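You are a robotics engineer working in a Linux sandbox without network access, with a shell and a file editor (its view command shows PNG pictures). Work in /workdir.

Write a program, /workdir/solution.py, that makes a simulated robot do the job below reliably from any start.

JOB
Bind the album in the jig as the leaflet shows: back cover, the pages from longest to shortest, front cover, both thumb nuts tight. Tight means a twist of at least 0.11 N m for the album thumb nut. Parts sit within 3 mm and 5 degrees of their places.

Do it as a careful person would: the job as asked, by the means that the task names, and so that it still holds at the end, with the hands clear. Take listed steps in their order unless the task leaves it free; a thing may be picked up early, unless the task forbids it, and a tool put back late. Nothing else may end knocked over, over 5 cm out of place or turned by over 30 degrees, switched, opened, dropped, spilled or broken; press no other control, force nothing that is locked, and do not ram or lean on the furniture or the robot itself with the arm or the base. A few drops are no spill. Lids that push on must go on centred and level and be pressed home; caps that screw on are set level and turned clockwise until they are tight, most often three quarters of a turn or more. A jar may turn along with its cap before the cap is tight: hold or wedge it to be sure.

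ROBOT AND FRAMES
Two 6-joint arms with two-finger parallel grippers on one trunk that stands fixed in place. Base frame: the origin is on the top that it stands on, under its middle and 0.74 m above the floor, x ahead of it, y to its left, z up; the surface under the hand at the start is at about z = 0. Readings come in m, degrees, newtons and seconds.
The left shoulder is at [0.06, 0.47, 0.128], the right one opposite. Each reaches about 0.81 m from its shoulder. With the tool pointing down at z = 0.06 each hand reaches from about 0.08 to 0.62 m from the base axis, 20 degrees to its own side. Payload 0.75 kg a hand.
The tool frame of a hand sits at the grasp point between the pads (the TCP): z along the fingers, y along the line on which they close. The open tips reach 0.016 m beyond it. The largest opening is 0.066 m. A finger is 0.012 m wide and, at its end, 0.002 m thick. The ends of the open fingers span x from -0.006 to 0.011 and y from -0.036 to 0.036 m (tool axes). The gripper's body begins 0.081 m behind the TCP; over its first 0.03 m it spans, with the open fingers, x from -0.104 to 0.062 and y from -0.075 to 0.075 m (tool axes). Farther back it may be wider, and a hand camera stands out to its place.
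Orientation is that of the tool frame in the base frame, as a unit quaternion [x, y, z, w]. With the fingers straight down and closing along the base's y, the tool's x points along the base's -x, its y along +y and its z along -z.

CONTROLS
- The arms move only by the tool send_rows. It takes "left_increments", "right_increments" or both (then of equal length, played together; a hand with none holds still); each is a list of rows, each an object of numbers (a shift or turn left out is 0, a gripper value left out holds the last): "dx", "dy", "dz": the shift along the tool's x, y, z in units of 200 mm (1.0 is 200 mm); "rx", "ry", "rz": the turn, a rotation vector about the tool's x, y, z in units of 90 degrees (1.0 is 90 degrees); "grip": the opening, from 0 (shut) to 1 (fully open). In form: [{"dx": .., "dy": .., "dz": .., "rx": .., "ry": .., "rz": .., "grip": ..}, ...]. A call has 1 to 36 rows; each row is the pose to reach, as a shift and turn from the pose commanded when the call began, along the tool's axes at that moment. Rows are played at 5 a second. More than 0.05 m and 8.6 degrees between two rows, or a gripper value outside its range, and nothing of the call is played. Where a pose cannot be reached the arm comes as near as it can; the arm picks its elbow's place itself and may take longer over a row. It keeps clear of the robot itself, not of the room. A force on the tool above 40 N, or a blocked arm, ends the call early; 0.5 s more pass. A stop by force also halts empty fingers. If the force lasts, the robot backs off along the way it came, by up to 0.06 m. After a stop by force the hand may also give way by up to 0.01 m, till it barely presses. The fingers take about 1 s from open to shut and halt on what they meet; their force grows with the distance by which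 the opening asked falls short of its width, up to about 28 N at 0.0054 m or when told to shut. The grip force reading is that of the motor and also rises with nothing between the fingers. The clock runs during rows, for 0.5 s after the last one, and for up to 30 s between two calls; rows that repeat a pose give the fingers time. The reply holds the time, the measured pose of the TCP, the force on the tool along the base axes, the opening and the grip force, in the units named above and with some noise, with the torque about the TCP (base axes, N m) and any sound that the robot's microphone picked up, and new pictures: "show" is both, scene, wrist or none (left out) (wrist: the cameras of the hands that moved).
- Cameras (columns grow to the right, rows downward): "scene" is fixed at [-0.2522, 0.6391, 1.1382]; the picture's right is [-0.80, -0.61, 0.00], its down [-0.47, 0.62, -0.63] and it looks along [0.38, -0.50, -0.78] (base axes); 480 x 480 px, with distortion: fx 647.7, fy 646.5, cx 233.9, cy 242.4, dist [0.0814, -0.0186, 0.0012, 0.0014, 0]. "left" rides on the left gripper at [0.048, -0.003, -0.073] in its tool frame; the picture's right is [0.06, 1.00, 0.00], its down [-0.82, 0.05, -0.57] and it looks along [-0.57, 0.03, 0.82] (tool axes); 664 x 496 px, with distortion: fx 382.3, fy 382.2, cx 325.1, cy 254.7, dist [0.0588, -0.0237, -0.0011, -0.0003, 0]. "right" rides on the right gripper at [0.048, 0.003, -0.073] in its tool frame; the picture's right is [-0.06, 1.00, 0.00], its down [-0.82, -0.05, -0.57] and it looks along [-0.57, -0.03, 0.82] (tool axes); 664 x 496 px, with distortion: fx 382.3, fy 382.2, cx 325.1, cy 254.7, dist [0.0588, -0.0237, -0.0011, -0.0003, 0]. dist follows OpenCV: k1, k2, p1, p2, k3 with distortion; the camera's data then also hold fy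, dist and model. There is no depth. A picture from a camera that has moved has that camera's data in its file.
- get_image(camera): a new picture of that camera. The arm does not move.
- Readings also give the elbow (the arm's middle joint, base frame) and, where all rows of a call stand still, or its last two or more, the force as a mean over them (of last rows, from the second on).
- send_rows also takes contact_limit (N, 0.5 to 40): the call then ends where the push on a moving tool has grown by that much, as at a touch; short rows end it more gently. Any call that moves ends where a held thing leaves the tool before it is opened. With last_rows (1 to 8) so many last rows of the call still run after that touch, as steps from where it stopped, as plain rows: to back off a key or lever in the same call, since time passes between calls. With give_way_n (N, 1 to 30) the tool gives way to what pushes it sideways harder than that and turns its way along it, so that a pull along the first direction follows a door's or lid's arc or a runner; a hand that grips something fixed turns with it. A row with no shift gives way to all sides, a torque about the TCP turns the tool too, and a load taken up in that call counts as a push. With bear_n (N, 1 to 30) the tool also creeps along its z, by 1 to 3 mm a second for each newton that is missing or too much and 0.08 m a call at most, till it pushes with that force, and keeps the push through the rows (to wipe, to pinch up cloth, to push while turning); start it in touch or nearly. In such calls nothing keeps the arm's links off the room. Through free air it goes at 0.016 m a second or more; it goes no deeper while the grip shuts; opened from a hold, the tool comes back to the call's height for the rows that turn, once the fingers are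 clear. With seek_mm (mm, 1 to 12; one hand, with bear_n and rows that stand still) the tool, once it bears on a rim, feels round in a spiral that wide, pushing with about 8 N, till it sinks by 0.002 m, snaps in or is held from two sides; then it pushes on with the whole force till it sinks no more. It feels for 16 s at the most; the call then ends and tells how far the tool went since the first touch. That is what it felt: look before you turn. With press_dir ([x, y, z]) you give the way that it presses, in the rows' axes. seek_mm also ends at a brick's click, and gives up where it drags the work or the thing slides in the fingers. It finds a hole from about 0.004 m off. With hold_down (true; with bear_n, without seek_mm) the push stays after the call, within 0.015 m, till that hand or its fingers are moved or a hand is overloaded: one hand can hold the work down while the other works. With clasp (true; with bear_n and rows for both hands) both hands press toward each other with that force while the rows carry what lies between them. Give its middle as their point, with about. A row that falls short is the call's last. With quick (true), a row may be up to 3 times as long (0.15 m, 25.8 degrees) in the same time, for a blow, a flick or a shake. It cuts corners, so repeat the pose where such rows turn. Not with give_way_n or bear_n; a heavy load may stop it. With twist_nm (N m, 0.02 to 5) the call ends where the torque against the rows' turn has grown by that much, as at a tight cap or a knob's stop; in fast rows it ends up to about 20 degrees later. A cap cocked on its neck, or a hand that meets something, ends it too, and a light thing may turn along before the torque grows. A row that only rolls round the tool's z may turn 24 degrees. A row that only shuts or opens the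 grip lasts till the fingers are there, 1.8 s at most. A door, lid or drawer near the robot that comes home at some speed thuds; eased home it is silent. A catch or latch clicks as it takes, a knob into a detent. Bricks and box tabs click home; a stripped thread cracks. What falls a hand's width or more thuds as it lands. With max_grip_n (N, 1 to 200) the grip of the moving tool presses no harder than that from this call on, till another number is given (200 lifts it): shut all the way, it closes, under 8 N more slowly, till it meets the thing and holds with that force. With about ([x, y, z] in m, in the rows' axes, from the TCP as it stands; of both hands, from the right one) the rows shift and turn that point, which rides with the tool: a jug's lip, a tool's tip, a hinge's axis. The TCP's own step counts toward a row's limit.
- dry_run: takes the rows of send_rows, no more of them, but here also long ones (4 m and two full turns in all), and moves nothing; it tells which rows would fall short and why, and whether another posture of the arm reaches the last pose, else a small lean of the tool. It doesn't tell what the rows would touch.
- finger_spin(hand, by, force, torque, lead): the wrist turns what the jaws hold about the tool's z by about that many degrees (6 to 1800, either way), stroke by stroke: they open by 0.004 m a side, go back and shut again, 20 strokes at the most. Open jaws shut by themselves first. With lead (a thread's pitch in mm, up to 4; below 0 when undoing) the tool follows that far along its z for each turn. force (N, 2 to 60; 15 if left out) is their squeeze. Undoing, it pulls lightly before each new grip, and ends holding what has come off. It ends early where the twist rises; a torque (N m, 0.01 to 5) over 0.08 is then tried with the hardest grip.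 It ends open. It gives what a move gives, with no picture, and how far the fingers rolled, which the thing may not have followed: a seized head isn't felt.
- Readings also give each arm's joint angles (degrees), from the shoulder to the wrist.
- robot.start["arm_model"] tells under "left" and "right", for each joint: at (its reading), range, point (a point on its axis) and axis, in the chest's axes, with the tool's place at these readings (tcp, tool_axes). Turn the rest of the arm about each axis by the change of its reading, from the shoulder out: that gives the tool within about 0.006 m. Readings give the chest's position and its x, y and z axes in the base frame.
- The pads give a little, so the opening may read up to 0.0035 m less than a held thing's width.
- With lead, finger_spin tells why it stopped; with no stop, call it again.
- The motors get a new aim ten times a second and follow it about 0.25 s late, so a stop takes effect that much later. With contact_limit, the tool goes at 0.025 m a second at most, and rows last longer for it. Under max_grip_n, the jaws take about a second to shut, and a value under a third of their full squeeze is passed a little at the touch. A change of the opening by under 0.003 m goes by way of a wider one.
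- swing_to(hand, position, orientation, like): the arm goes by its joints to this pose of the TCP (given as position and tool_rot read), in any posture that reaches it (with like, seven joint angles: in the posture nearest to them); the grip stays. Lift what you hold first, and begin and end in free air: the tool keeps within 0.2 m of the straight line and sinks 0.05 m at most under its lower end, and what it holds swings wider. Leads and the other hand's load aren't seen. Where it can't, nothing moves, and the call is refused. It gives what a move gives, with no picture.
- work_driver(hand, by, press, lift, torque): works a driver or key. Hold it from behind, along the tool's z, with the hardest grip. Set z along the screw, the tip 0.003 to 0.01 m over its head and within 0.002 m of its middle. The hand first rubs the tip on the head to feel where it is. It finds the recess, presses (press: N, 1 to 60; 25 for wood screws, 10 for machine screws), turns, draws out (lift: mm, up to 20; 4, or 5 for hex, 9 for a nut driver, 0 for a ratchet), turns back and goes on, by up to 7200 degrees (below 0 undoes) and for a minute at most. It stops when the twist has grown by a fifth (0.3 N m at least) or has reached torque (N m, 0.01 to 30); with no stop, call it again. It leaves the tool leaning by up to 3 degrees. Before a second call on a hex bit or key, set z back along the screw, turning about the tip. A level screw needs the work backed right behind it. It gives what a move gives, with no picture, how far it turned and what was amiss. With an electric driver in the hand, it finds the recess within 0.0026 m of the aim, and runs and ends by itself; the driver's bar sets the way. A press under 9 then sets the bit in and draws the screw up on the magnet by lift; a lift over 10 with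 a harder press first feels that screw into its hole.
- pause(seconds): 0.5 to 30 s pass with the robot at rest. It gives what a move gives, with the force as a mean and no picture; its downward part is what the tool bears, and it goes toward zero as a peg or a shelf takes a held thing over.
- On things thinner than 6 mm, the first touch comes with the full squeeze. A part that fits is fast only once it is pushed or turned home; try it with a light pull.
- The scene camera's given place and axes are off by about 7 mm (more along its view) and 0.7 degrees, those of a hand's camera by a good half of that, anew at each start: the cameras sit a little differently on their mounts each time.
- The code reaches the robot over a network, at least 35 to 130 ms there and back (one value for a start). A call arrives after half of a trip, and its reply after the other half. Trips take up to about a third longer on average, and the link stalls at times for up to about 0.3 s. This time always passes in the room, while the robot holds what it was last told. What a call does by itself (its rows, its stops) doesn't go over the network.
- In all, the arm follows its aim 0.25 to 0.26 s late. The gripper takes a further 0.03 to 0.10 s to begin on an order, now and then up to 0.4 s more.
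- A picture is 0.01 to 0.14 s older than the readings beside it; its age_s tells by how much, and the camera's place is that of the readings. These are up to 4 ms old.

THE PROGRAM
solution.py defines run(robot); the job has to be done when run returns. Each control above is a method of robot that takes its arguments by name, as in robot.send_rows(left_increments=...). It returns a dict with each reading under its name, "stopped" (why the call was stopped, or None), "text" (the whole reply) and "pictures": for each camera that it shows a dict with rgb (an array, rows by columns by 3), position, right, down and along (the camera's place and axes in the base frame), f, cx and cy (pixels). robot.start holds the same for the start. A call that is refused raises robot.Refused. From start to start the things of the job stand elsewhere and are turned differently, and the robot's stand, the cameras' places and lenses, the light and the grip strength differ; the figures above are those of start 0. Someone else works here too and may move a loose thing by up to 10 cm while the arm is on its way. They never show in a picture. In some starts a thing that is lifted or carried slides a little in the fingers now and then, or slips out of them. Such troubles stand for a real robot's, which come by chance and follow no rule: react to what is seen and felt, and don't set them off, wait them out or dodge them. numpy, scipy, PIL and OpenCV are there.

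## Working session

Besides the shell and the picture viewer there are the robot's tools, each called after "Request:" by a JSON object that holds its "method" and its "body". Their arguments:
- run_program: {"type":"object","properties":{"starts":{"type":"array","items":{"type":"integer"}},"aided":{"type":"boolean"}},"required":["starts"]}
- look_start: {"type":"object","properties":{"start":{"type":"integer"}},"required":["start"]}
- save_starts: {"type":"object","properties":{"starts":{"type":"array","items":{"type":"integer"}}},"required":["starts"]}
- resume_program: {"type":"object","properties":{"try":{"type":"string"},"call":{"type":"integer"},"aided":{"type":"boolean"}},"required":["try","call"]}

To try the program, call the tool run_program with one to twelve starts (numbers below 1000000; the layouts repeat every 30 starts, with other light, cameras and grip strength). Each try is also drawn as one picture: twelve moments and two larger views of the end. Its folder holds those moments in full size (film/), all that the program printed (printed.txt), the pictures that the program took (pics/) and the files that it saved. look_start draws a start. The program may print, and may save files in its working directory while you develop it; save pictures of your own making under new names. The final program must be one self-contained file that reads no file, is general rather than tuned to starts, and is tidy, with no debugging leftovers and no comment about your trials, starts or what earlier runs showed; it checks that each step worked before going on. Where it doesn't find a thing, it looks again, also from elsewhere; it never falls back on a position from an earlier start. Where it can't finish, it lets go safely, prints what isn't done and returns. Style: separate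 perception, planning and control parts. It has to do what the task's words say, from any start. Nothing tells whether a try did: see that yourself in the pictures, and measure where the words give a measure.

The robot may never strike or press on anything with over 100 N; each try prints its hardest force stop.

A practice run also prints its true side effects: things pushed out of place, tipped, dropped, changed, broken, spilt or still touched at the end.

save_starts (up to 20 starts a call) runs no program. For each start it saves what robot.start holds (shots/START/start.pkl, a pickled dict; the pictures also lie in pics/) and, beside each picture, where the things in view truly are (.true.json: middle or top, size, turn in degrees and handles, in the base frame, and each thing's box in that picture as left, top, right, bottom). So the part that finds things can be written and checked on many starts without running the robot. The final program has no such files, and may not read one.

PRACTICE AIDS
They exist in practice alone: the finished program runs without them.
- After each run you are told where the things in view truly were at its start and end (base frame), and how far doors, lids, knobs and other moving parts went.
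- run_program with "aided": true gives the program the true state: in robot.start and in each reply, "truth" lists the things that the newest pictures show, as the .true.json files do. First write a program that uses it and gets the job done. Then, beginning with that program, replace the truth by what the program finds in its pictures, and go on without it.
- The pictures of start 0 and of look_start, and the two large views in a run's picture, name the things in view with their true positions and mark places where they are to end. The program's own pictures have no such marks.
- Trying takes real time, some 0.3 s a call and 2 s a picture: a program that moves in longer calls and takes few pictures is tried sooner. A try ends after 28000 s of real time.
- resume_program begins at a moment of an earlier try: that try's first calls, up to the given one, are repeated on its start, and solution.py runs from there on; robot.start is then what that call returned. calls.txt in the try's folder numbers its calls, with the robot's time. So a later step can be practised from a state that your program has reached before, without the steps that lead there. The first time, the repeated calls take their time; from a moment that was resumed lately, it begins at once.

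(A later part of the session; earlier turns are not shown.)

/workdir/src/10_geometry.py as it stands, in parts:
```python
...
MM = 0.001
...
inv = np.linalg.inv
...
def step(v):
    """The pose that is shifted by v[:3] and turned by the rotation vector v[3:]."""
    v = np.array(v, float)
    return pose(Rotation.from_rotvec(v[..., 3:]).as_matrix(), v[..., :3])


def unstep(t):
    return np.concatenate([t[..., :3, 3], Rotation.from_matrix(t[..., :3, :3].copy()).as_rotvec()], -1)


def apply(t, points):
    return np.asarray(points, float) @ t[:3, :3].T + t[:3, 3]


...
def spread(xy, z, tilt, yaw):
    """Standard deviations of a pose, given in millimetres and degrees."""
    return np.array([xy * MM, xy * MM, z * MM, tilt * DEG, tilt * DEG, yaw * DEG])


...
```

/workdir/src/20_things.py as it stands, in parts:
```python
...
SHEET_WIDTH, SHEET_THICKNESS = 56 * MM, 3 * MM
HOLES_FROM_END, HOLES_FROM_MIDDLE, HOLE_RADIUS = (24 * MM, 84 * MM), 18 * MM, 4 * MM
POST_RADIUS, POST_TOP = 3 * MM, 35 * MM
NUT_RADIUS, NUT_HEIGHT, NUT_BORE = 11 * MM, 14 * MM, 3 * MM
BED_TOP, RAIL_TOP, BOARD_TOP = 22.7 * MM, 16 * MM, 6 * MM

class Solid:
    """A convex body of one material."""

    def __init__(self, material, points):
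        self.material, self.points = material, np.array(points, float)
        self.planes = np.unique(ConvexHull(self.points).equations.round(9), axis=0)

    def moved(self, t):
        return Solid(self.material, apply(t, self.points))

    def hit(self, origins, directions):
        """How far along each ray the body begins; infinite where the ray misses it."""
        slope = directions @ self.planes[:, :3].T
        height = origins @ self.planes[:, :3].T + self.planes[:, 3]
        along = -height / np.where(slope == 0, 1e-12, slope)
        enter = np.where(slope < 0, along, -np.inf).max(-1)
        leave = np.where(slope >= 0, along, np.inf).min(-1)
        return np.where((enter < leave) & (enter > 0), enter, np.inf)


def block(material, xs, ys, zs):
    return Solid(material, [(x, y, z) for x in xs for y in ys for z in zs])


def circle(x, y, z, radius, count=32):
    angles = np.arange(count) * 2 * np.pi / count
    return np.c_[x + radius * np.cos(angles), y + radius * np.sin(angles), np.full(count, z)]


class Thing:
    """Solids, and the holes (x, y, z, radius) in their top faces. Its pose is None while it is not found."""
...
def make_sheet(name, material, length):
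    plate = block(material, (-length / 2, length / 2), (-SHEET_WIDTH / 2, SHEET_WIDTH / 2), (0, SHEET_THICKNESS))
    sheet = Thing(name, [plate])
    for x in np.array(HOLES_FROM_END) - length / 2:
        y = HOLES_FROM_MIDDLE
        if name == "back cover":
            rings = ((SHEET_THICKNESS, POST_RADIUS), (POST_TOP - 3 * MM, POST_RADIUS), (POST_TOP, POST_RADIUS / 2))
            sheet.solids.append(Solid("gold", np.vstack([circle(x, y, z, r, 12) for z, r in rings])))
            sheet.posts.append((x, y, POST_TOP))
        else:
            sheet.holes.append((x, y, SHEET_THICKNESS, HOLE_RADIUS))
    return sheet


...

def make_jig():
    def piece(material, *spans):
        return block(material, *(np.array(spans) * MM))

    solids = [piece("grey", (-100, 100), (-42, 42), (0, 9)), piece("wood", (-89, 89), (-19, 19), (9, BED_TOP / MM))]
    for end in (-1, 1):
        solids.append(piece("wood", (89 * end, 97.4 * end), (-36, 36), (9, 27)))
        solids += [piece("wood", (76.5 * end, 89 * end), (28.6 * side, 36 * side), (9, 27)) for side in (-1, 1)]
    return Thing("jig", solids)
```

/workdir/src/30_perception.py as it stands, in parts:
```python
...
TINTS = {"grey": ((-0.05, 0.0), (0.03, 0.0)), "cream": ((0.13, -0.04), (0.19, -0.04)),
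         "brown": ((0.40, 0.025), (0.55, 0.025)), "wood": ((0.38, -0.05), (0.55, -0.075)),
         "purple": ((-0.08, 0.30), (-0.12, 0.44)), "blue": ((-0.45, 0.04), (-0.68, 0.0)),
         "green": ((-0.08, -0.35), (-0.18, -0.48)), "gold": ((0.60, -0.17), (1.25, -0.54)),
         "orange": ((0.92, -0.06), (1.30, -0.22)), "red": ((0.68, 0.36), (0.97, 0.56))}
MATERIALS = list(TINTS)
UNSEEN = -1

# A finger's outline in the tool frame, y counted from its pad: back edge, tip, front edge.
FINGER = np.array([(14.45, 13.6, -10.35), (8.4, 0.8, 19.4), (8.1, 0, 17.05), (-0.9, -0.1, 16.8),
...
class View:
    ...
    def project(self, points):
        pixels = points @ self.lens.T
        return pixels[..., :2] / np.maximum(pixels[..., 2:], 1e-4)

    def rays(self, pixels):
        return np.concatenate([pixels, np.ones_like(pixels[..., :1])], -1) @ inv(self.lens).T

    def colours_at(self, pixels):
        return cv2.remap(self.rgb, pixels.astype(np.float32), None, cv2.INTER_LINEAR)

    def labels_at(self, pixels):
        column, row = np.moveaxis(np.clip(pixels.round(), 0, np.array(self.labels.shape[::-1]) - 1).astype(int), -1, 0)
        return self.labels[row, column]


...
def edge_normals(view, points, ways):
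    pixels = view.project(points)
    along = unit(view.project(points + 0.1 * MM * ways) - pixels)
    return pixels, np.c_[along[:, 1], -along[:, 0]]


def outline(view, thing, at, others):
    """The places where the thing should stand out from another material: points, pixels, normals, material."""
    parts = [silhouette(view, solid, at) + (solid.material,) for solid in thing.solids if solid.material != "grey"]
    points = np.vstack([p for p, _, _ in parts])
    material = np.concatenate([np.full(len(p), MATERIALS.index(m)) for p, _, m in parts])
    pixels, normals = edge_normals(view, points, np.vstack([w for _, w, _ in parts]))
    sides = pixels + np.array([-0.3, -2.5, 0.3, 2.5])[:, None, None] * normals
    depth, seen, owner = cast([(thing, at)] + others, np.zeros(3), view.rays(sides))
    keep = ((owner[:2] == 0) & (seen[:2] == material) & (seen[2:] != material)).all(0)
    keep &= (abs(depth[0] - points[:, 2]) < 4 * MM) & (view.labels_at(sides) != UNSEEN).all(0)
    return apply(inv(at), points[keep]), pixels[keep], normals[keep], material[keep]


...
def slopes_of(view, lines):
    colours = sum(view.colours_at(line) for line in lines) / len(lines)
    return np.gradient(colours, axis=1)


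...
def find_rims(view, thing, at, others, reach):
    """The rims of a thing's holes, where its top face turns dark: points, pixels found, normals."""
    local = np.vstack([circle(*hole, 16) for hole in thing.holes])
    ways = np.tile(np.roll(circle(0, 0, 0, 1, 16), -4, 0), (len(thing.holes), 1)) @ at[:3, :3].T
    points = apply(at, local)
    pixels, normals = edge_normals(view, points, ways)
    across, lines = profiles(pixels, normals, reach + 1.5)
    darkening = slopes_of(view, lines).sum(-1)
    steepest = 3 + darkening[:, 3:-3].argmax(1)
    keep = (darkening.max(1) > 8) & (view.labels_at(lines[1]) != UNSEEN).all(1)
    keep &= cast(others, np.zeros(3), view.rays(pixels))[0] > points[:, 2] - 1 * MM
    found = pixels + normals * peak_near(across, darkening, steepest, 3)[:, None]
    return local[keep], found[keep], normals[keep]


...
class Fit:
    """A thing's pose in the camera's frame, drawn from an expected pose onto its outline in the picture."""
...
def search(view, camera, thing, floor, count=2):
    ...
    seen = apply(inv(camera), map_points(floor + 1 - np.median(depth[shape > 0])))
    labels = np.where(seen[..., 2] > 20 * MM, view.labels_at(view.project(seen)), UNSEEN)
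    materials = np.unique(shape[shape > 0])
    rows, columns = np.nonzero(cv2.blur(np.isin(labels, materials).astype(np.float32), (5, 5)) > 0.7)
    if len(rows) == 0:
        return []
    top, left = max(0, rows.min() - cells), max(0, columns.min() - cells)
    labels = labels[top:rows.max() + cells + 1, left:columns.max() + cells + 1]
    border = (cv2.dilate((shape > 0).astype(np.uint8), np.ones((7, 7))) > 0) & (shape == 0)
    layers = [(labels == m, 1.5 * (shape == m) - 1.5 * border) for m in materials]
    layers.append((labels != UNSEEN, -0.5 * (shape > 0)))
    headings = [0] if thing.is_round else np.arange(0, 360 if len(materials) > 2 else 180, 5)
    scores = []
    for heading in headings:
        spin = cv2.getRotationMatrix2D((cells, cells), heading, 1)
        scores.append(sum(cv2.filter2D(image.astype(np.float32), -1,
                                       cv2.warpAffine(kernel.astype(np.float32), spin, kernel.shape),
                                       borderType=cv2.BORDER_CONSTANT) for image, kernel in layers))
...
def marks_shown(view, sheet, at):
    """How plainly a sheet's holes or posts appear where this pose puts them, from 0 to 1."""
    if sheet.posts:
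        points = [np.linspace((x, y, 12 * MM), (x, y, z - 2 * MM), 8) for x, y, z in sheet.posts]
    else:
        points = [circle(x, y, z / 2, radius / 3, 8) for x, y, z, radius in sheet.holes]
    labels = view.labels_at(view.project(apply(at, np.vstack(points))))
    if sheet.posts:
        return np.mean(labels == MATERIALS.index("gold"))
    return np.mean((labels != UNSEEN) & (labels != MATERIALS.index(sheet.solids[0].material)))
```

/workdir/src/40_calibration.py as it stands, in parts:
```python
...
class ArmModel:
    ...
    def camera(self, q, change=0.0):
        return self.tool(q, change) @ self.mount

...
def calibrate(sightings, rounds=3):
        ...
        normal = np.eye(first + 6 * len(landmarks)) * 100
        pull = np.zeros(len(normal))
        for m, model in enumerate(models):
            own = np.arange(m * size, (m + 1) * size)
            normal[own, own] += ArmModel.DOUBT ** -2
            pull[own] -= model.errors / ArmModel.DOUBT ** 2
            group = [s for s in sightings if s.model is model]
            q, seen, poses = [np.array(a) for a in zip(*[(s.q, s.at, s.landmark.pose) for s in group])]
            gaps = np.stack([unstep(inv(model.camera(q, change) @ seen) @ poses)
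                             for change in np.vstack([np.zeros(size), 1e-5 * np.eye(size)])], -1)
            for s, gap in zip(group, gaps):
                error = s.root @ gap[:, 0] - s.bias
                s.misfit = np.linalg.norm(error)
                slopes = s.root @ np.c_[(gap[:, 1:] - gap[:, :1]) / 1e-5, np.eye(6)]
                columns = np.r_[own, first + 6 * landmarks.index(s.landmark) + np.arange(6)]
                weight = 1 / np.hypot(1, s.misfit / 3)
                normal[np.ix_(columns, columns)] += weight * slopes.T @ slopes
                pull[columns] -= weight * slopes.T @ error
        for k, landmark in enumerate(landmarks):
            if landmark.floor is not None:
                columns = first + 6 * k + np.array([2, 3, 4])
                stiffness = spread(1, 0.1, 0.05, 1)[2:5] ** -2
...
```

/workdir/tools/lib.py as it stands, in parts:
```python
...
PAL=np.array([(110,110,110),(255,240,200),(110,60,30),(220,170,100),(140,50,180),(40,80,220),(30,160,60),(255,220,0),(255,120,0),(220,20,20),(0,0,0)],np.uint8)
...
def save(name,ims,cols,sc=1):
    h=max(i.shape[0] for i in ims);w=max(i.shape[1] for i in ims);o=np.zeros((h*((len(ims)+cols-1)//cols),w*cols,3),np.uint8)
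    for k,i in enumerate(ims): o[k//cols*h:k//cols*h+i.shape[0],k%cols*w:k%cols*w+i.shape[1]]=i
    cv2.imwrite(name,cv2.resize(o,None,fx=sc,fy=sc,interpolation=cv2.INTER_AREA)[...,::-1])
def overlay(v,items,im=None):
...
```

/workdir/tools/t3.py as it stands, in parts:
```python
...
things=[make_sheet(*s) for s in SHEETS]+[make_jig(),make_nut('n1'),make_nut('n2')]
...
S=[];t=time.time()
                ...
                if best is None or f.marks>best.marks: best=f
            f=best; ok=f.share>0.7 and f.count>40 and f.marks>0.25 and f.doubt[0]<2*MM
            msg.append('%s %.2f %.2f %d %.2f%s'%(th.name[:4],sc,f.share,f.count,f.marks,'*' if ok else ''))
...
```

View /workdir/view/m.png

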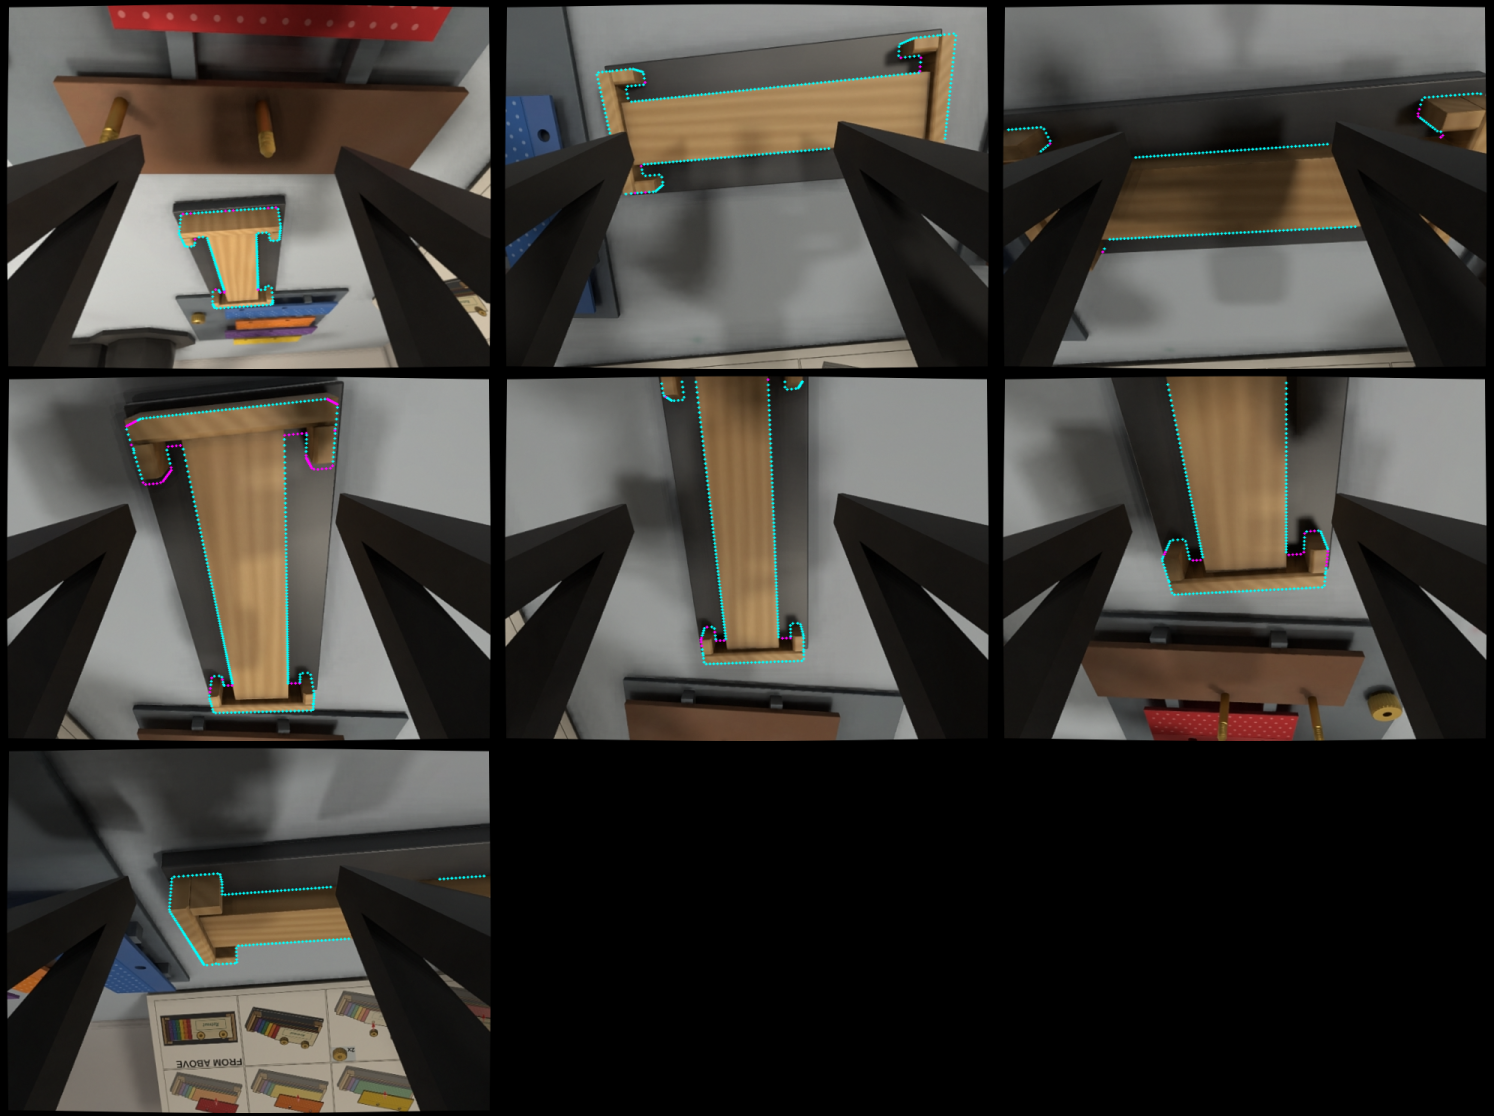

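```bash
cd /workdir; python3 - <<'E'
p='src/30_perception.py';s=open(p).read()
s=s.replace("darkening = slopes_of(view, lines).sum(-1)","darkening = -slopes_of(view, lines).sum(-1)")
s=s.replace('''UNSEEN = -1
''','''UNSEEN = -1
NUMBERS = {None: UNSEEN, **{name: k for k, name in enumerate(MATERIALS)}}
''')
s=s.replace("MATERIALS = list(TINTS)\n","").replace("enumerate(MATERIALS)","enumerate(TINTS)")
import re
s=re.sub(r'MATERIALS\.index\(([^()]*(\([^()]*\))?[^()]*)\)',r'NUMBERS[\1]',s)
s=s.replace('''for solid in thing.solids if solid.material != "grey"]''','''for solid in thing.solids if solid.material]''')
s=s.replace('''(seen[2:] != material)).all(0)''','''(seen[2:] != material) & (seen[2:] != UNSEEN)).all(0)''')
s=s.replace("np.linspace((x, y, 12 * MM), (x, y, z - 2 * MM), 8)","np.linspace((x, y, THREAD_START), (x, y, z - 2 * MM), 8)")
s=s.replace("shape == 0)\n    layers","shape == 0)\n    layers")
open(p,'w').write(s)
p='src/20_things.py';s=open(p).read()
s=s.replace("(24 * MM, 84 * MM), 18 * MM, 4 * MM","(24 * MM, 84 * MM), 19 * MM, 3.7 * MM").replace("22.7 * MM","22 * MM")
s=s.replace("POST_RADIUS, POST_TOP = 3 * MM, 35 * MM","POST_RADIUS, THREAD_START, POST_TOP = 3 * MM, 23 * MM, 35 * MM")
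s=s.replace('''"""A convex body of one material."""''','''"""A convex body of one material, or of None where it mirrors what is around it."""''')
a=s.index("            rings = ");b=s.index("            sheet.posts.append")
s=s[:a]+'''            foot, thread, neck = (circle(x, y, z, POST_RADIUS, 12)
                                  for z in (SHEET_THICKNESS, THREAD_START, POST_TOP - 3 * MM))
            tip = circle(x, y, POST_TOP, POST_RADIUS / 2, 12)
            sheet.solids += [Solid(None, np.vstack([foot, thread])), Solid("gold", np.vstack([thread, neck, tip]))]
'''+s[b:]
a=s.index("def make_jig")
s=s[:a]+'''def make_jig():
    def corners(xs, ys, zs):
        return [(x * MM, y * MM, z * MM) for x in xs for y in ys for z in zs]

    solids = [Solid("wood", corners((-88, 88), (-19, 19), (10.2, BED_TOP / MM)))]
    for e in (-1, 1):
        solids.append(Solid("wood", corners((89.1 * e, 97.2 * e), (-36.1, 36.1), (10.2, 25.9))
                            + corners((90.2 * e, 97.2 * e), (-36.1, 36.1), (27,))))
        for s in (-1, 1):
            solids.append(Solid("wood", corners((76.4 * e, 89.1 * e), (28.9 * s, 36.1 * s), (10.2, 25.9))
                                + corners((76.4 * e, 89.1 * e), (30 * s, 36.1 * s), (27,))))
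    return Thing("jig", solids)
'''
s=s.replace('''def block(material, xs, ys, zs):
    return Solid(material, [(x, y, z) for x in xs for y in ys for z in zs])
''','''def box(xs, ys, zs):
    return [(x, y, z) for x in xs for y in ys for z in zs]
''')
s=s.replace('''    plate = block(material, (-length / 2, length / 2), (-SHEET_WIDTH / 2, SHEET_WIDTH / 2), (0, SHEET_THICKNESS))
    sheet = Thing(name, [plate])
''','''    plate = box((-length / 2, length / 2), (-SHEET_WIDTH / 2, SHEET_WIDTH / 2), (0, SHEET_THICKNESS))
    sheet = Thing(name, [Solid(material, plate)])
''')
s=s.replace('''    def corners(xs, ys, zs):
        return [(x * MM, y * MM, z * MM) for x in xs for y in ys for z in zs]
''','''    def wood(*boxes):
        return Solid("wood", np.vstack([box(*spans) for spans in boxes]) * MM)
''')
a=s.index("    solids = [Solid(\"wood\", corners")
s=s[:a]+'''    solids = [wood([(-88, 88), (-19, 19), (10.2, BED_TOP / MM)])]
    for e in (-1, 1):
        solids.append(wood([(89.1 * e, 97.2 * e), (-36.1, 36.1), (10.2, 25.9)],
                           [(90.2 * e, 97.2 * e), (-36.1, 36.1), [27]]))
        for s in (-1, 1):
            solids.append(wood([(76.4 * e, 89.1 * e), (28.9 * s, 36.1 * s), (10.2, 25.9)],
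                               [(76.4 * e, 89.1 * e), (30 * s, 36.1 * s), [27]]))
    return Thing("jig", solids)
'''
open(p,'w').write(s)
E
grep -n "NUMBERS\|MATERIALS" src/30_perception.py
cat >> tools/t3.py <<'E'
for s in S:
    if s.th.holes and s.fit.count>90 and s.fit.doubt[0]<0.5*MM:
        f=Fit(s.view,Thing('x',s.th.solids),s.fit.at,spread(3,2,1,2),s.oth,(3,2))
        for k,h in enumerate(s.th.holes):
            c=np.array(h)
            for it in range(3):
                t=Thing('h',[],[tuple(c)]);P,e,n=find_rims(s.view,t,f.at,[],2)
                if len(P)<14: break
                R=s.view.rays(e)@f.at[:3,:3];o=inv(f.at)[:3,3];X=o+R*((c[2]-o[2])/R[:,2])[:,None]
                c[[0,1,3]]=least_squares(lambda x:np.hypot(X[:,0]-x[0],X[:,1]-x[1])-x[2],c[[0,1,3]],loss='cauchy',f_scale=2e-4).x
            else: s.__dict__.setdefault('hh',[]).append((k,(c-h)/MM))
for th in things[1:8]:
    for k in(0,1):
        a=np.array([x for s in S if s.th is th for kk,x in getattr(s,'hh',[]) if kk==k])
        if len(a): print(th.name,k,len(a),np.median(a,0),a.std(0))
E
python3 tools/t3.py 005_start19 | tail -22; python3 tools/t3.py 006_start2
```

```text
14:NUMBERS = {None: UNSEEN, **{name: k for k, name in enumerate(TINTS)}}
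65:        grey, cream = NUMBERS["grey"], NUMBERS["cream"]
102:            depth[first], material[first], owner[first] = along[first], NUMBERS[solid.material], number
134:    material = np.concatenate([np.full(len(p), NUMBERS[m]) for p, _, m in parts])
316:        return np.mean(labels == NUMBERS["gold"])
317:    return np.mean((labels != UNSEEN) & (labels != NUMBERS[sheet.solids[0].material]))
11 right back 0.81 0.98 172 0.62* | red  0.62 0.91 60 0.00 | jig 0.37 0.91 177 1.00*
12 right blue 0.46 0.77 60 0.00 | fron 0.68 0.42 31 0.00
41.414121866226196
0.10994577407836914 [ 6.86  4.76  1.47  0.91  2.79  2.41  4.4  11.77  2.78  2.36  2.62  1.83  3.07  4.47  6.59  8.94  3.06  4.6   2.6 ]
fits 1.3380637168884277
[5.63 4.06 1.2  1.43 2.71 3.21 1.67 2.3  4.59 9.53 1.66 2.91 2.12 2.93 3.13 3.68 2.01 1.01 1.18 0.89 5.29 2.94 1.1  6.32 1.8  1.57 1.27]
fits 1.8646950721740723
[5.56 4.06 1.25 1.45 2.71 3.17 1.62 2.34 4.78 9.37 1.43 2.78 2.08 3.   3.12 3.72 1.91 1.   1.12 0.87 5.26 3.02 1.07 6.41 1.72 1.57 1.25]
left [ 1.11  1.11  0.2  -3.71 -1.01 -3.6  -0.16 -0.78] [-0.03 -1.34  2.9  -0.45 -0.38 -0.44] [-0.29  0.49  0.04]
right [-0.03 -0.15  0.23 -0.37 -0.83  1.74  0.11 -0.15] [-0.02  1.25  0.7  -0.28 -0.3  -2.72] [ 0.21 -0.07  0.02]
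back cover [ 3.52 -1.26] -6.4 -6.0
purple page [3.07 6.28] 175.1 -4.0
green page [4.41 0.83] -6.6 -6.0
red page [ 4.18 -0.11] -6.4 -6.0
front cover [4.81 0.56] -6.5 -6.0
jig [ 3.72 -0.25] 90.0 -90.0
green page 0 1 [-0.01 -0.    0.    0.12] [0. 0. 0. 0.]
green page 1 1 [-0.04  0.05  0.    0.05] [0. 0. 0. 0.]
red page 0 3 [-0.04 -0.07  0.    0.24] [0.17 0.1  0.   0.1 ]
red page 1 2 [-0.83 -0.15  0.   -0.02] [0.87 0.12 0.   0.08]
front cover 0 2 [0.01 0.04 0.   0.06] [0.04 0.21 0.   0.07]
front cover 1 2 [0.03 0.03 0.   0.05] [0.01 0.17 0.   0.05]
0 left back 0.49 0.83 108 1.00* | gree 0.51 0.96 82 0.88* | red  0.94 1.00 114 1.00* | fron 0.90 1.00 107 1.00*
1 left back 0.37 0.37 16 0.00 | gree 0.63 0.92 90 0.00 | red  0.54 1.00 98 0.50* | fron 0.64 1.00 96 0.50*
2 left back 0.48 0.99 132 1.00* | red  0.86 1.00 140 1.00* | fron 0.78 1.00 107 0.50*
3 left gree 0.43 0.93 52 0.00 | red  0.80 1.00 146 1.00* | fron 0.79 1.00 142 1.00*
4 left gree 0.42 0.96 50 0.00 | red  0.79 0.99 148 1.00* | fron 0.80 1.00 142 1.00*
5 left gree 0.44 0.88 51 0.00 | red  0.76 0.99 140 1.00* | fron 0.81 0.99 143 1.00*
6 left gree 0.50 0.87 52 0.00 | red  0.80 1.00 140 1.00* | fron 0.82 1.00 135 1.00*
7 right purp 0.57 0.94 133 0.50* | blue 0.60 0.95 104 0.00 | oran 0.90 1.00 152 1.00* | fron 0.46 0.88 51 0.00
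8 right purp 0.53 1.00 104 1.00* | blue 0.83 1.00 128 1.00* | oran 0.84 1.00 129 1.00* | fron 0.42 0.48 26 0.50 | jig 0.53 0.90 73 1.00*
9 right purp 0.75 0.99 133 1.00* | yell 0.32 0.91 42 0.00 | oran 0.80 1.00 112 0.50*
10 right purp 0.71 1.00 129 0.50* | blue 0.32 0.86 32 0.00 | yell 0.32 0.95 42 0.00 | oran 0.77 1.00 112 0.50*
11 right purp 0.73 1.00 130 1.00* | blue 0.33 0.95 41 0.00 | oran 0.85 1.00 123 1.00*
12 right purp 0.78 1.00 135 1.00* | blue 0.30 0.79 30 0.00 | yell 0.38 0.96 46 0.00 | oran 0.82 1.00 125 0.69*
42.32298970222473
0.33425164222717285 [7.25 3.82 1.08 1.13 0.57 0.77 7.35 4.29 0.78 0.89 0.78 0.58 0.84 0.65 0.94 1.03 0.61 3.72 3.17 1.74 6.32 2.42 3.78 0.8  0.78 1.35 1.08 0.84 0.88 0.79 1.43]
fits 11.743739366531372
[5.16 4.43 1.09 1.03 0.51 8.05 1.14 0.58 2.23 2.87 2.95 5.62 1.44 2.04 4.31 3.93 5.2  1.25 1.05 7.48 1.01 3.47 6.96 1.63 3.87 7.32 1.21 3.57 7.49 1.69 3.36 0.87 8.25 6.9  2.36 0.62 0.92 0.83 0.46
 0.85 1.1  0.65 0.37 0.68 0.96 0.4  0.29 0.92 0.97 0.84 0.62 0.98 1.08 0.99 1.37 0.85 1.12 0.54 1.38 1.01 0.94 0.34 0.85 0.67 0.72 0.9  0.95 1.01 0.68 1.14 1.29 0.68 0.44 1.   1.04 0.47 0.76 0.54
 1.07 1.14 0.97 0.85 1.74 1.11 1.21 0.58 8.59 0.92 0.47 0.93 1.15 0.98 0.92 2.24 2.9  1.58 2.44 5.31 2.16 6.15 7.05 2.99 3.72 3.23 1.95 8.13 2.44 2.33 7.34 2.49 3.52 7.37 3.61 2.56 2.01 6.5  1.84
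 7.2  3.47 1.04 5.57 0.86 1.46 2.49 1.39 2.34 1.63 2.79 1.75 2.62 1.85 2.51 1.62 2.46 1.57 2.2  1.9  2.42 2.03 4.05 2.49 2.39 6.63 3.   2.71 5.8  3.   2.39 3.11 1.61 2.06 1.64 4.46 1.94 1.2  3.44
 2.45 1.95 4.8  2.59]
fits 18.776214361190796
[5.38 4.07 0.91 1.05 0.53 8.28 1.1  0.57 2.26 3.07 2.83 5.46 0.98 2.16 4.4  4.04 5.41 0.96 1.25 8.46 0.83 3.95 3.07 1.15 5.12 8.37 1.05 4.09 6.93 1.76 3.73 0.74 7.08 6.5  1.88 0.67 0.72 0.79 0.43
 0.69 1.05 0.61 0.47 0.47 0.89 0.31 0.15 0.76 0.89 0.77 0.51 0.82 1.   0.93 1.22 0.83 1.08 0.53 1.24 0.91 0.88 0.46 0.72 0.6  0.7  0.91 0.93 1.03 0.54 1.14 1.29 0.58 0.41 1.01 0.86 0.5  0.79 0.85
 1.15 0.99 0.87 1.46 1.09 1.13 0.6  0.72 0.93 0.49 0.94 0.97 0.9  0.87 2.37 2.34 1.64 2.24 4.82 1.61 5.9  5.91 2.56 3.85 3.7  1.5  7.83 1.9  2.02 7.09 2.06 3.2  7.1  3.58 2.4  2.11 6.35 1.66 7.24
 2.91 0.83 5.58 1.01 1.16 2.06 1.03 1.97 1.24 4.91 2.4  1.53 2.24 1.63 2.08 1.41 2.03 1.18 1.72 1.57 1.91 1.72 3.65 2.04 2.03 6.24 2.54 2.32 5.42 2.48 1.93 2.64 1.24 1.81 1.24 4.07 1.59 1.07 3.1
 2.21 1.6  4.31 2.07]
left [ 3.1   1.97 -1.75  0.21  3.73 -2.85 -0.54  0.35] [-0.14 -0.06  1.46  0.18  0.36 -1.07] [-0.31 -0.3   0.03]
right [18.    1.91 -2.07 -2.99 -1.04  5.79 -0.24  0.42] [-1.07  0.54  3.02  0.76 -0.27 -2.41] [-0.17 -0.17  0.06]
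back cover [-20.14 -16.97] -6.5 -3.0
purple page [ 48.84 -33.67] 13.3 -93.0
blue page [-60.12 -97.97] 13.1 -90.0
green page [ -7.34 -17.42] -6.6 -3.0
orange page [30.85 40.82] 13.2 -93.0
red page [-15.62 -17.17] -6.5 -3.0
front cover [-10.88 -17.12] -6.6 -3.0
jig [-162.56   63.21] 107.2 -90.0
purple page 0 12 [-0.67  0.47  0.    0.18] [0.77 0.31 0.   0.05]
purple page 1 25 [-0.95  0.31  0.    0.18] [0.46 0.2  0.   0.03]
blue page 0 2 [-0.25 -0.19  0.    0.18] [0.01 0.03 0.   0.08]
green page 0 2 [-0.12 -0.31  0.    0.1 ] [0.13 0.29 0.   0.05]
green page 1 3 [ 0.17 -0.48  0.    0.16] [0.09 0.21 0.   0.05]
orange page 0 22 [ 0.13 -0.03  0.    0.17] [0.23 0.07 0.   0.02]
orange page 1 9 [0.1  0.05 0.   0.12] [0.17 0.14 0.   0.03]
red page 0 24 [-0.07  0.29  0.    0.28] [0.15 0.25 0.   0.02]
red page 1 25 [0.1  0.18 0.   0.19] [0.09 0.26 0.   0.02]
front cover 0 23 [-0.23  0.    0.    0.18] [0.15 0.1  0.   0.03]
front cover 1 22 [-0.08  0.01  0.    0.16] [0.14 0.11 0.   0.02]
```

```bash
cd /workdir; sed -i "s/ok=f.share>0.7 and f.count>40/ok=f.share>0.8 and sc>0.48 and f.count>70/" tools/t3.py; cat >> tools/t3.py <<'E'
for s in S:
    if s.misfit>4: print(s.name,'%.1f'%s.misfit,s.fit.count,'%.2f'%s.fit.share,unstep(inv(s.model.camera(s.q)@s.fit.at)@s.landmark.pose)/spread(1,1,1,1),s.fit.doubt/spread(1,1,1,1))
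B=sorted(S,key=lambda s:-s.misfit)[:12:2]
save('view/m.png',[overlay(s.view,[(s.th,s.fit.at,s.oth)]) for s in B],3,0.8)
E
python3 tools/t3.py 006_start2 | tail -62
```

```text
0.13869833946228027 [6.38 3.4  0.99 0.97 0.51 0.43 2.82 0.77 0.78 0.94 0.6  0.99 0.88 0.98 0.9  0.46 3.72 3.17 1.74 6.32 2.42 3.78 0.8  0.78 1.35 1.08 0.84 0.88 0.79 1.43]
fits 9.224503755569458
[5.17 4.42 1.13 1.01 0.43 8.05 1.14 0.61 2.25 2.78 2.96 5.69 1.44 2.01 4.24 3.97 5.29 1.31 1.1  7.45 1.01 3.44 6.85 1.74 3.79 7.29 1.27 3.51 7.54 1.67 3.34 0.83 8.49 6.84 2.39 0.58 0.96 0.84 0.49
 0.89 1.11 0.68 0.53 0.66 1.01 0.47 0.57 0.92 1.04 0.89 0.69 0.98 1.15 1.04 1.37 0.88 1.12 0.6  1.44 1.08 1.02 0.37 0.85 0.71 0.71 0.87 0.94 0.99 0.72 1.15 1.31 0.73 0.47 1.03 1.03 0.44 0.76 0.55
 1.05 1.1  0.93 0.88 1.77 1.09 1.21 0.54 8.68 0.92 0.48 1.04 1.19 1.03 0.98 2.24 2.9  1.58 2.44 5.31 2.16 6.15 7.05 2.99 3.72 3.23 1.95 8.13 2.44 2.33 7.34 2.49 3.52 7.37 3.61 2.56 2.01 6.5  1.84
 7.2  3.47 1.04 5.57 0.86 1.46 2.49 1.39 2.34 1.63 2.79 1.75 2.62 1.85 2.51 1.62 2.46 1.57 2.2  1.9  2.42 2.03 4.05 2.49 2.39 6.63 3.   2.71 5.8  3.   2.39 3.11 1.61 2.06 1.64 4.46 1.94 1.2  3.44
 2.45 1.95 4.8  2.59]
fits 12.005796670913696
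[5.45 4.07 0.92 1.04 0.53 8.28 1.12 0.57 2.27 3.06 2.83 5.47 1.1  2.13 4.4  4.03 5.39 0.95 1.25 8.43 0.84 3.94 3.11 1.17 5.1  8.38 1.06 4.07 6.9  1.75 3.76 0.72 7.08 6.49 1.87 0.66 0.74 0.81 0.44
 0.71 1.04 0.62 0.46 0.48 0.89 0.32 0.14 0.77 0.91 0.77 0.52 0.83 1.01 0.94 1.22 0.83 1.08 0.53 1.25 0.93 0.89 0.46 0.72 0.62 0.7  0.9  0.94 1.02 0.57 1.15 1.29 0.61 0.41 1.01 0.87 0.5  0.78 0.85
 1.15 0.98 0.87 1.47 1.06 1.13 0.6  0.73 0.92 0.49 0.9  0.98 0.92 0.88 2.37 2.34 1.64 2.24 4.82 1.61 5.9  5.91 2.56 3.85 3.7  1.5  7.83 1.9  2.02 7.09 2.06 3.2  7.1  3.58 2.4  2.11 6.35 1.66 7.24
 2.91 0.83 5.58 1.01 1.16 2.06 1.03 1.97 1.24 4.91 2.4  1.53 2.24 1.63 2.08 1.41 2.03 1.18 1.72 1.57 1.91 1.72 3.65 2.04 2.03 6.24 2.54 2.32 5.42 2.48 1.93 2.64 1.24 1.81 1.24 4.07 1.59 1.07 3.1
 2.21 1.6  4.31 2.07]
left [ 1.62  1.95 -1.74  0.21  3.73 -2.84 -0.52  0.35] [-0.16  0.04  1.45  0.18  0.36 -1.08] [-0.31 -0.3   0.03]
right [18.    1.91 -2.07 -2.99 -1.04  5.79 -0.24  0.42] [-1.07  0.54  3.02  0.76 -0.27 -2.41] [-0.17 -0.17  0.06]
back cover [-13.94  -9.64] -5.0 -3.0
purple page [ 48.84 -33.67] 13.3 -93.0
blue page [-60.12 -97.97] 13.1 -90.0
green page [-7.03 -9.51] -5.1 -3.0
orange page [30.85 40.82] 13.2 -93.0
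red page [-11.37  -9.65] -5.0 -3.0
front cover [-8.61 -9.4 ] -5.1 -3.0
jig [-162.56   63.21] 107.2 -90.0
purple page 0 12 [-0.67  0.47  0.    0.18] [0.77 0.31 0.   0.05]
purple page 1 25 [-0.95  0.31  0.    0.18] [0.46 0.2  0.   0.03]
blue page 0 2 [-0.25 -0.19  0.    0.18] [0.01 0.03 0.   0.08]
green page 0 2 [-0.13 -0.31  0.    0.1 ] [0.13 0.29 0.   0.06]
green page 1 3 [ 0.17 -0.48  0.    0.16] [0.09 0.21 0.   0.04]
orange page 0 22 [ 0.13 -0.03  0.    0.17] [0.23 0.07 0.   0.02]
orange page 1 9 [0.1  0.05 0.   0.12] [0.17 0.14 0.   0.03]
red page 0 24 [-0.07  0.29  0.    0.28] [0.15 0.25 0.   0.02]
red page 1 25 [0.1  0.18 0.   0.19] [0.09 0.26 0.   0.02]
front cover 0 23 [-0.23  0.    0.    0.18] [0.15 0.1  0.   0.03]
front cover 1 22 [-0.08  0.01  0.    0.16] [0.14 0.11 0.   0.02]
back cover 5.4 106 0.81 [ 0.73  1.59 -0.02 -1.12  0.37 -0.24] [0.22 0.43 0.81 0.41 0.29 0.15]
green page 4.1 80 0.95 [-0.16 -0.48 -0.27 -1.39 -0.02 -0.02] [0.19 0.21 0.47 0.44 0.59 0.23]
green page 8.3 66 0.94 [-0.41 -1.44  1.36  1.55  0.12  0.08] [0.24 0.55 0.84 0.5  0.56 0.37]
back cover 5.5 102 0.78 [ 0.16  0.5  -0.99  0.23  0.5   0.58] [0.17 0.17 0.32 0.17 0.14 0.09]
front cover 4.4 105 1.00 [-0.86 -0.98  1.17  0.42  0.42  0.09] [0.14 0.18 0.34 0.43 0.29 0.13]
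back cover 4.0 48 0.86 [ 1.24 -0.88 -1.38  0.58  0.27 -0.1 ] [1.22 0.88 1.33 0.7  0.82 0.49]
green page 5.4 87 0.91 [-1.11 -0.64  0.51  0.29 -0.3  -1.22] [0.42 0.64 0.9  0.46 0.51 0.35]
green page 8.4 109 0.98 [ 0.12 -0.78 -0.42  2.11 -0.18 -0.3 ] [0.14 0.31 0.33 0.24 0.37 0.31]
front cover 5.1 123 1.00 [ 0.01 -0.35  0.08  1.4  -0.44 -0.14] [0.12 0.14 0.25 0.27 0.45 0.23]
green page 8.4 108 0.98 [-0.2  -0.65 -0.35  2.14 -0.3  -0.23] [0.14 0.32 0.35 0.24 0.38 0.31]
front cover 4.1 133 1.00 [ 0.21 -0.17  0.11  1.23  0.32  0.14] [0.08 0.14 0.32 0.38 0.42 0.18]
back cover 6.9 132 0.99 [ 0.02 -1.09 -2.42  1.08 -0.44  0.24] [0.08 0.21 0.24 0.19 0.15 0.13]
back cover 7.1 160 0.98 [-0.18 -1.25 -1.63  1.01 -0.65  0.03] [0.12 0.26 0.26 0.18 0.13 0.14]
red page 6.5 122 0.98 [-0.22  0.13  0.13 -1.72 -0.67  0.12] [0.12 0.17 0.29 0.27 0.39 0.22]
blue page 4.8 50 0.91 [ 0.39  0.23  1.56  0.71 -0.05 -0.13] [0.36 0.73 1.21 0.73 0.64 0.38]
purple page 5.9 133 0.94 [ 0.58  1.35  0.94 -0.89  0.47 -0.17] [0.08 0.22 0.36 0.39 0.23 0.11]
blue page 5.9 102 0.91 [ 1.19  1.74  0.15  0.16  0.61 -0.01] [0.2  0.17 0.39 0.54 0.25 0.1 ]
blue page 7.8 84 0.91 [-3.64 -0.46  2.44  0.51  0.21  0.08] [1.13 0.53 0.81 0.48 0.59 0.38]
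blue page 7.1 109 0.99 [ 1.3   1.14 -0.94  1.64 -0.42 -0.15] [0.12 0.28 0.34 0.24 0.33 0.26]
blue page 7.1 128 1.00 [ 1.01  1.11 -1.34  1.71 -0.31  0.06] [0.26 0.3  0.31 0.23 0.45 0.42]
blue page 6.3 109 0.98 [ 0.85  1.09 -1.22  1.57 -0.37 -0.3 ] [0.13 0.29 0.35 0.25 0.33 0.26]
purple page 7.2 165 1.00 [ 0.17 -0.37 -1.12 -2.09  0.45 -0.24] [0.14 0.14 0.28 0.31 0.28 0.14]
purple page 5.6 133 0.99 [ 0.26  0.06  0.02 -1.5  -0.14 -0.1 ] [0.18 0.14 0.24 0.25 0.35 0.18]
blue page 4.9 31 0.94 [-1.11 -0.82  2.09  0.69  0.35  0.07] [0.55 0.86 1.21 0.75 0.92 0.53]
blue page 6.2 45 0.96 [0.38 0.82 0.01 1.35 0.73 0.18] [0.31 0.53 0.8  0.45 0.69 0.37]
blue page 5.4 36 0.90 [0.55 0.43 0.47 1.21 0.6  0.18] [0.32 0.55 0.82 0.45 0.72 0.39]
blue page 4.1 33 0.97 [-0.09 -0.27  1.38  0.67  0.2  -0.03] [0.53 0.8  1.18 0.72 0.88 0.49]
blue page 4.3 36 0.90 [-0.12  0.04  1.45  0.66  0.05 -0.06] [0.52 0.79 1.16 0.71 0.83 0.47]
```

View /workdir/view/m.png

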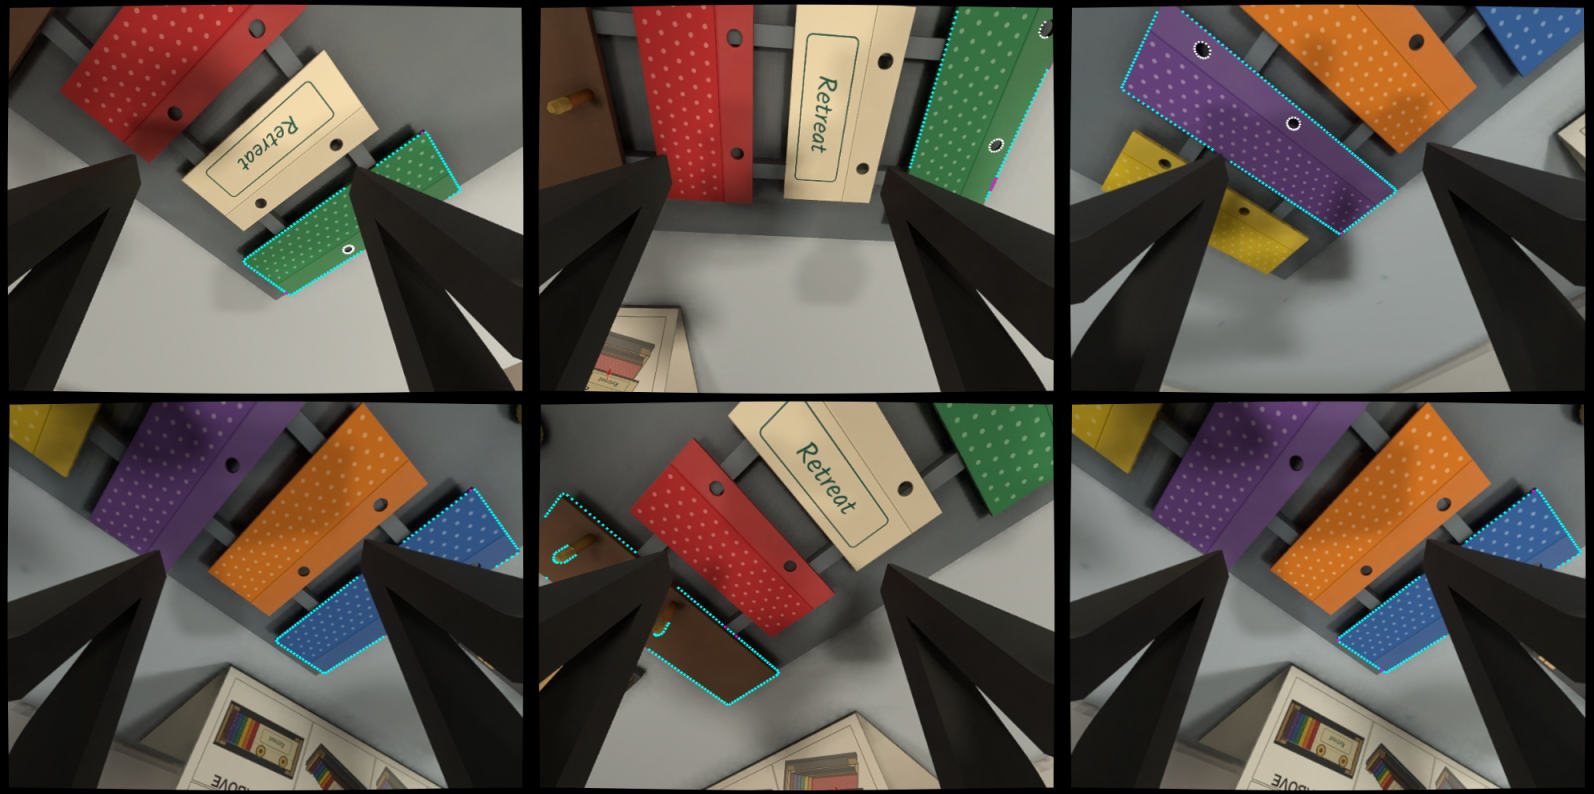

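```bash
cd /workdir; python3 - <<'E'
p='src/40_calibration.py';s=open(p).read()
s=s.replace('''            gaps = np.stack([unstep(inv(model.camera(q, change) @ seen) @ poses)
                             for change in np.vstack([np.zeros(size), 1e-5 * np.eye(size)])], -1)
''','''            gaps = np.stack([unstep(inv(model.camera(q, change[:size]) @ seen) @ poses @ step(change[size:]))
                             for change in 1e-7 * np.eye(size + 7, size + 6, -1)], -1)
''').replace("s.root @ np.c_[(gap[:, 1:] - gap[:, :1]) / 1e-5, np.eye(6)]","s.root @ (gap[:, 1:] - gap[:, :1]) / 1e-7")
open(p,'w').write(s)
E
cat >> tools/t3.py <<'E'
rows=[]
for s in S[::3]:
    if s.th.name=='jig': continue
    at=inv(s.model.camera(s.q))@s.landmark.pose; eye=inv(at)[:3,3]; Lh=s.th.solids[0].points[:,0].max()
    for n,h,half in (((1,0),Lh,.028),((-1,0),Lh,.028),((0,1),.028,Lh),((0,-1),.028,Lh)):
        n=np.array(n+(0,),float);tg=np.array([-n[1],n[0],0])
        if eye@n<h+0.02: continue
        P=n*h+tg*np.linspace(-half*.8,half*.8,60)[:,None]
        top=s.view.project(apply(at,P+[0,0,.003]));px,nn=edge_normals(s.view,apply(at,P),np.tile(at[:3,:3]@tg,(60,1)));d=((px-top)*nn).sum(1);nn*=np.sign(d)[:,None];d=abs(d)
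        ln=top[:,None]+nn[:,None]*np.arange(-6,14.1,.5)[:,None];ok=(s.view.labels_at(ln)!=UNSEEN).all(1)
        if ok.sum()<20: continue
        pr=s.view.colours_at(ln[ok][:20]).mean(0); lb=PAL[s.view.labels_at(ln[ok][10])]
        im=np.zeros((34,41*7+90,3),np.uint8);im[:22,:41*7]=np.repeat(pr,7,0)[None];im[22:30,:41*7]=np.repeat(lb,7,0)[None]
        for x in(0,d[ok][:20].mean()): cv2.line(im,(int((x+6)*14+3),0),(int((x+6)*14+3),6),(255,255,255))
        cv2.putText(im,'%d %d %d'%(pr[4].max(),pr[int(12+d[ok][:20].mean())].max(),pr[-1].max()),(290,20),0,.35,(255,255,255));rows.append(im)
save('view/m.png',rows[:100],4,1)
E
python3 tools/t3.py 006_start2 | grep -A9 "^left"
```

```text
left [ 1.39  1.94 -1.75  0.21  3.73 -2.85 -0.51  0.36] [-0.04 -0.1   1.44  0.18  0.35 -1.09] [-0.32 -0.3   0.03]
right [ 5.83  2.04 -2.14 -2.95 -1.04  5.69 -0.26  0.34] [-0.29  0.26  3.09  0.78 -0.23 -2.41] [-0.14 -0.18  0.06]
back cover [-12.86  -8.67] -4.8 -3.0
purple page [ 13.55 -10.84] 1.2 -93.0
blue page [-21.14  30.66] 1.0 -3.0
green page [-6.86 -8.47] -4.9 -3.0
orange page [-16.46  28.7 ] 1.1 -3.0
red page [-10.6   -8.66] -4.8 -3.0
front cover [-8.14 -8.39] -4.9 -3.0
jig [-37.52  25.71] 95.1 -90.0
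```

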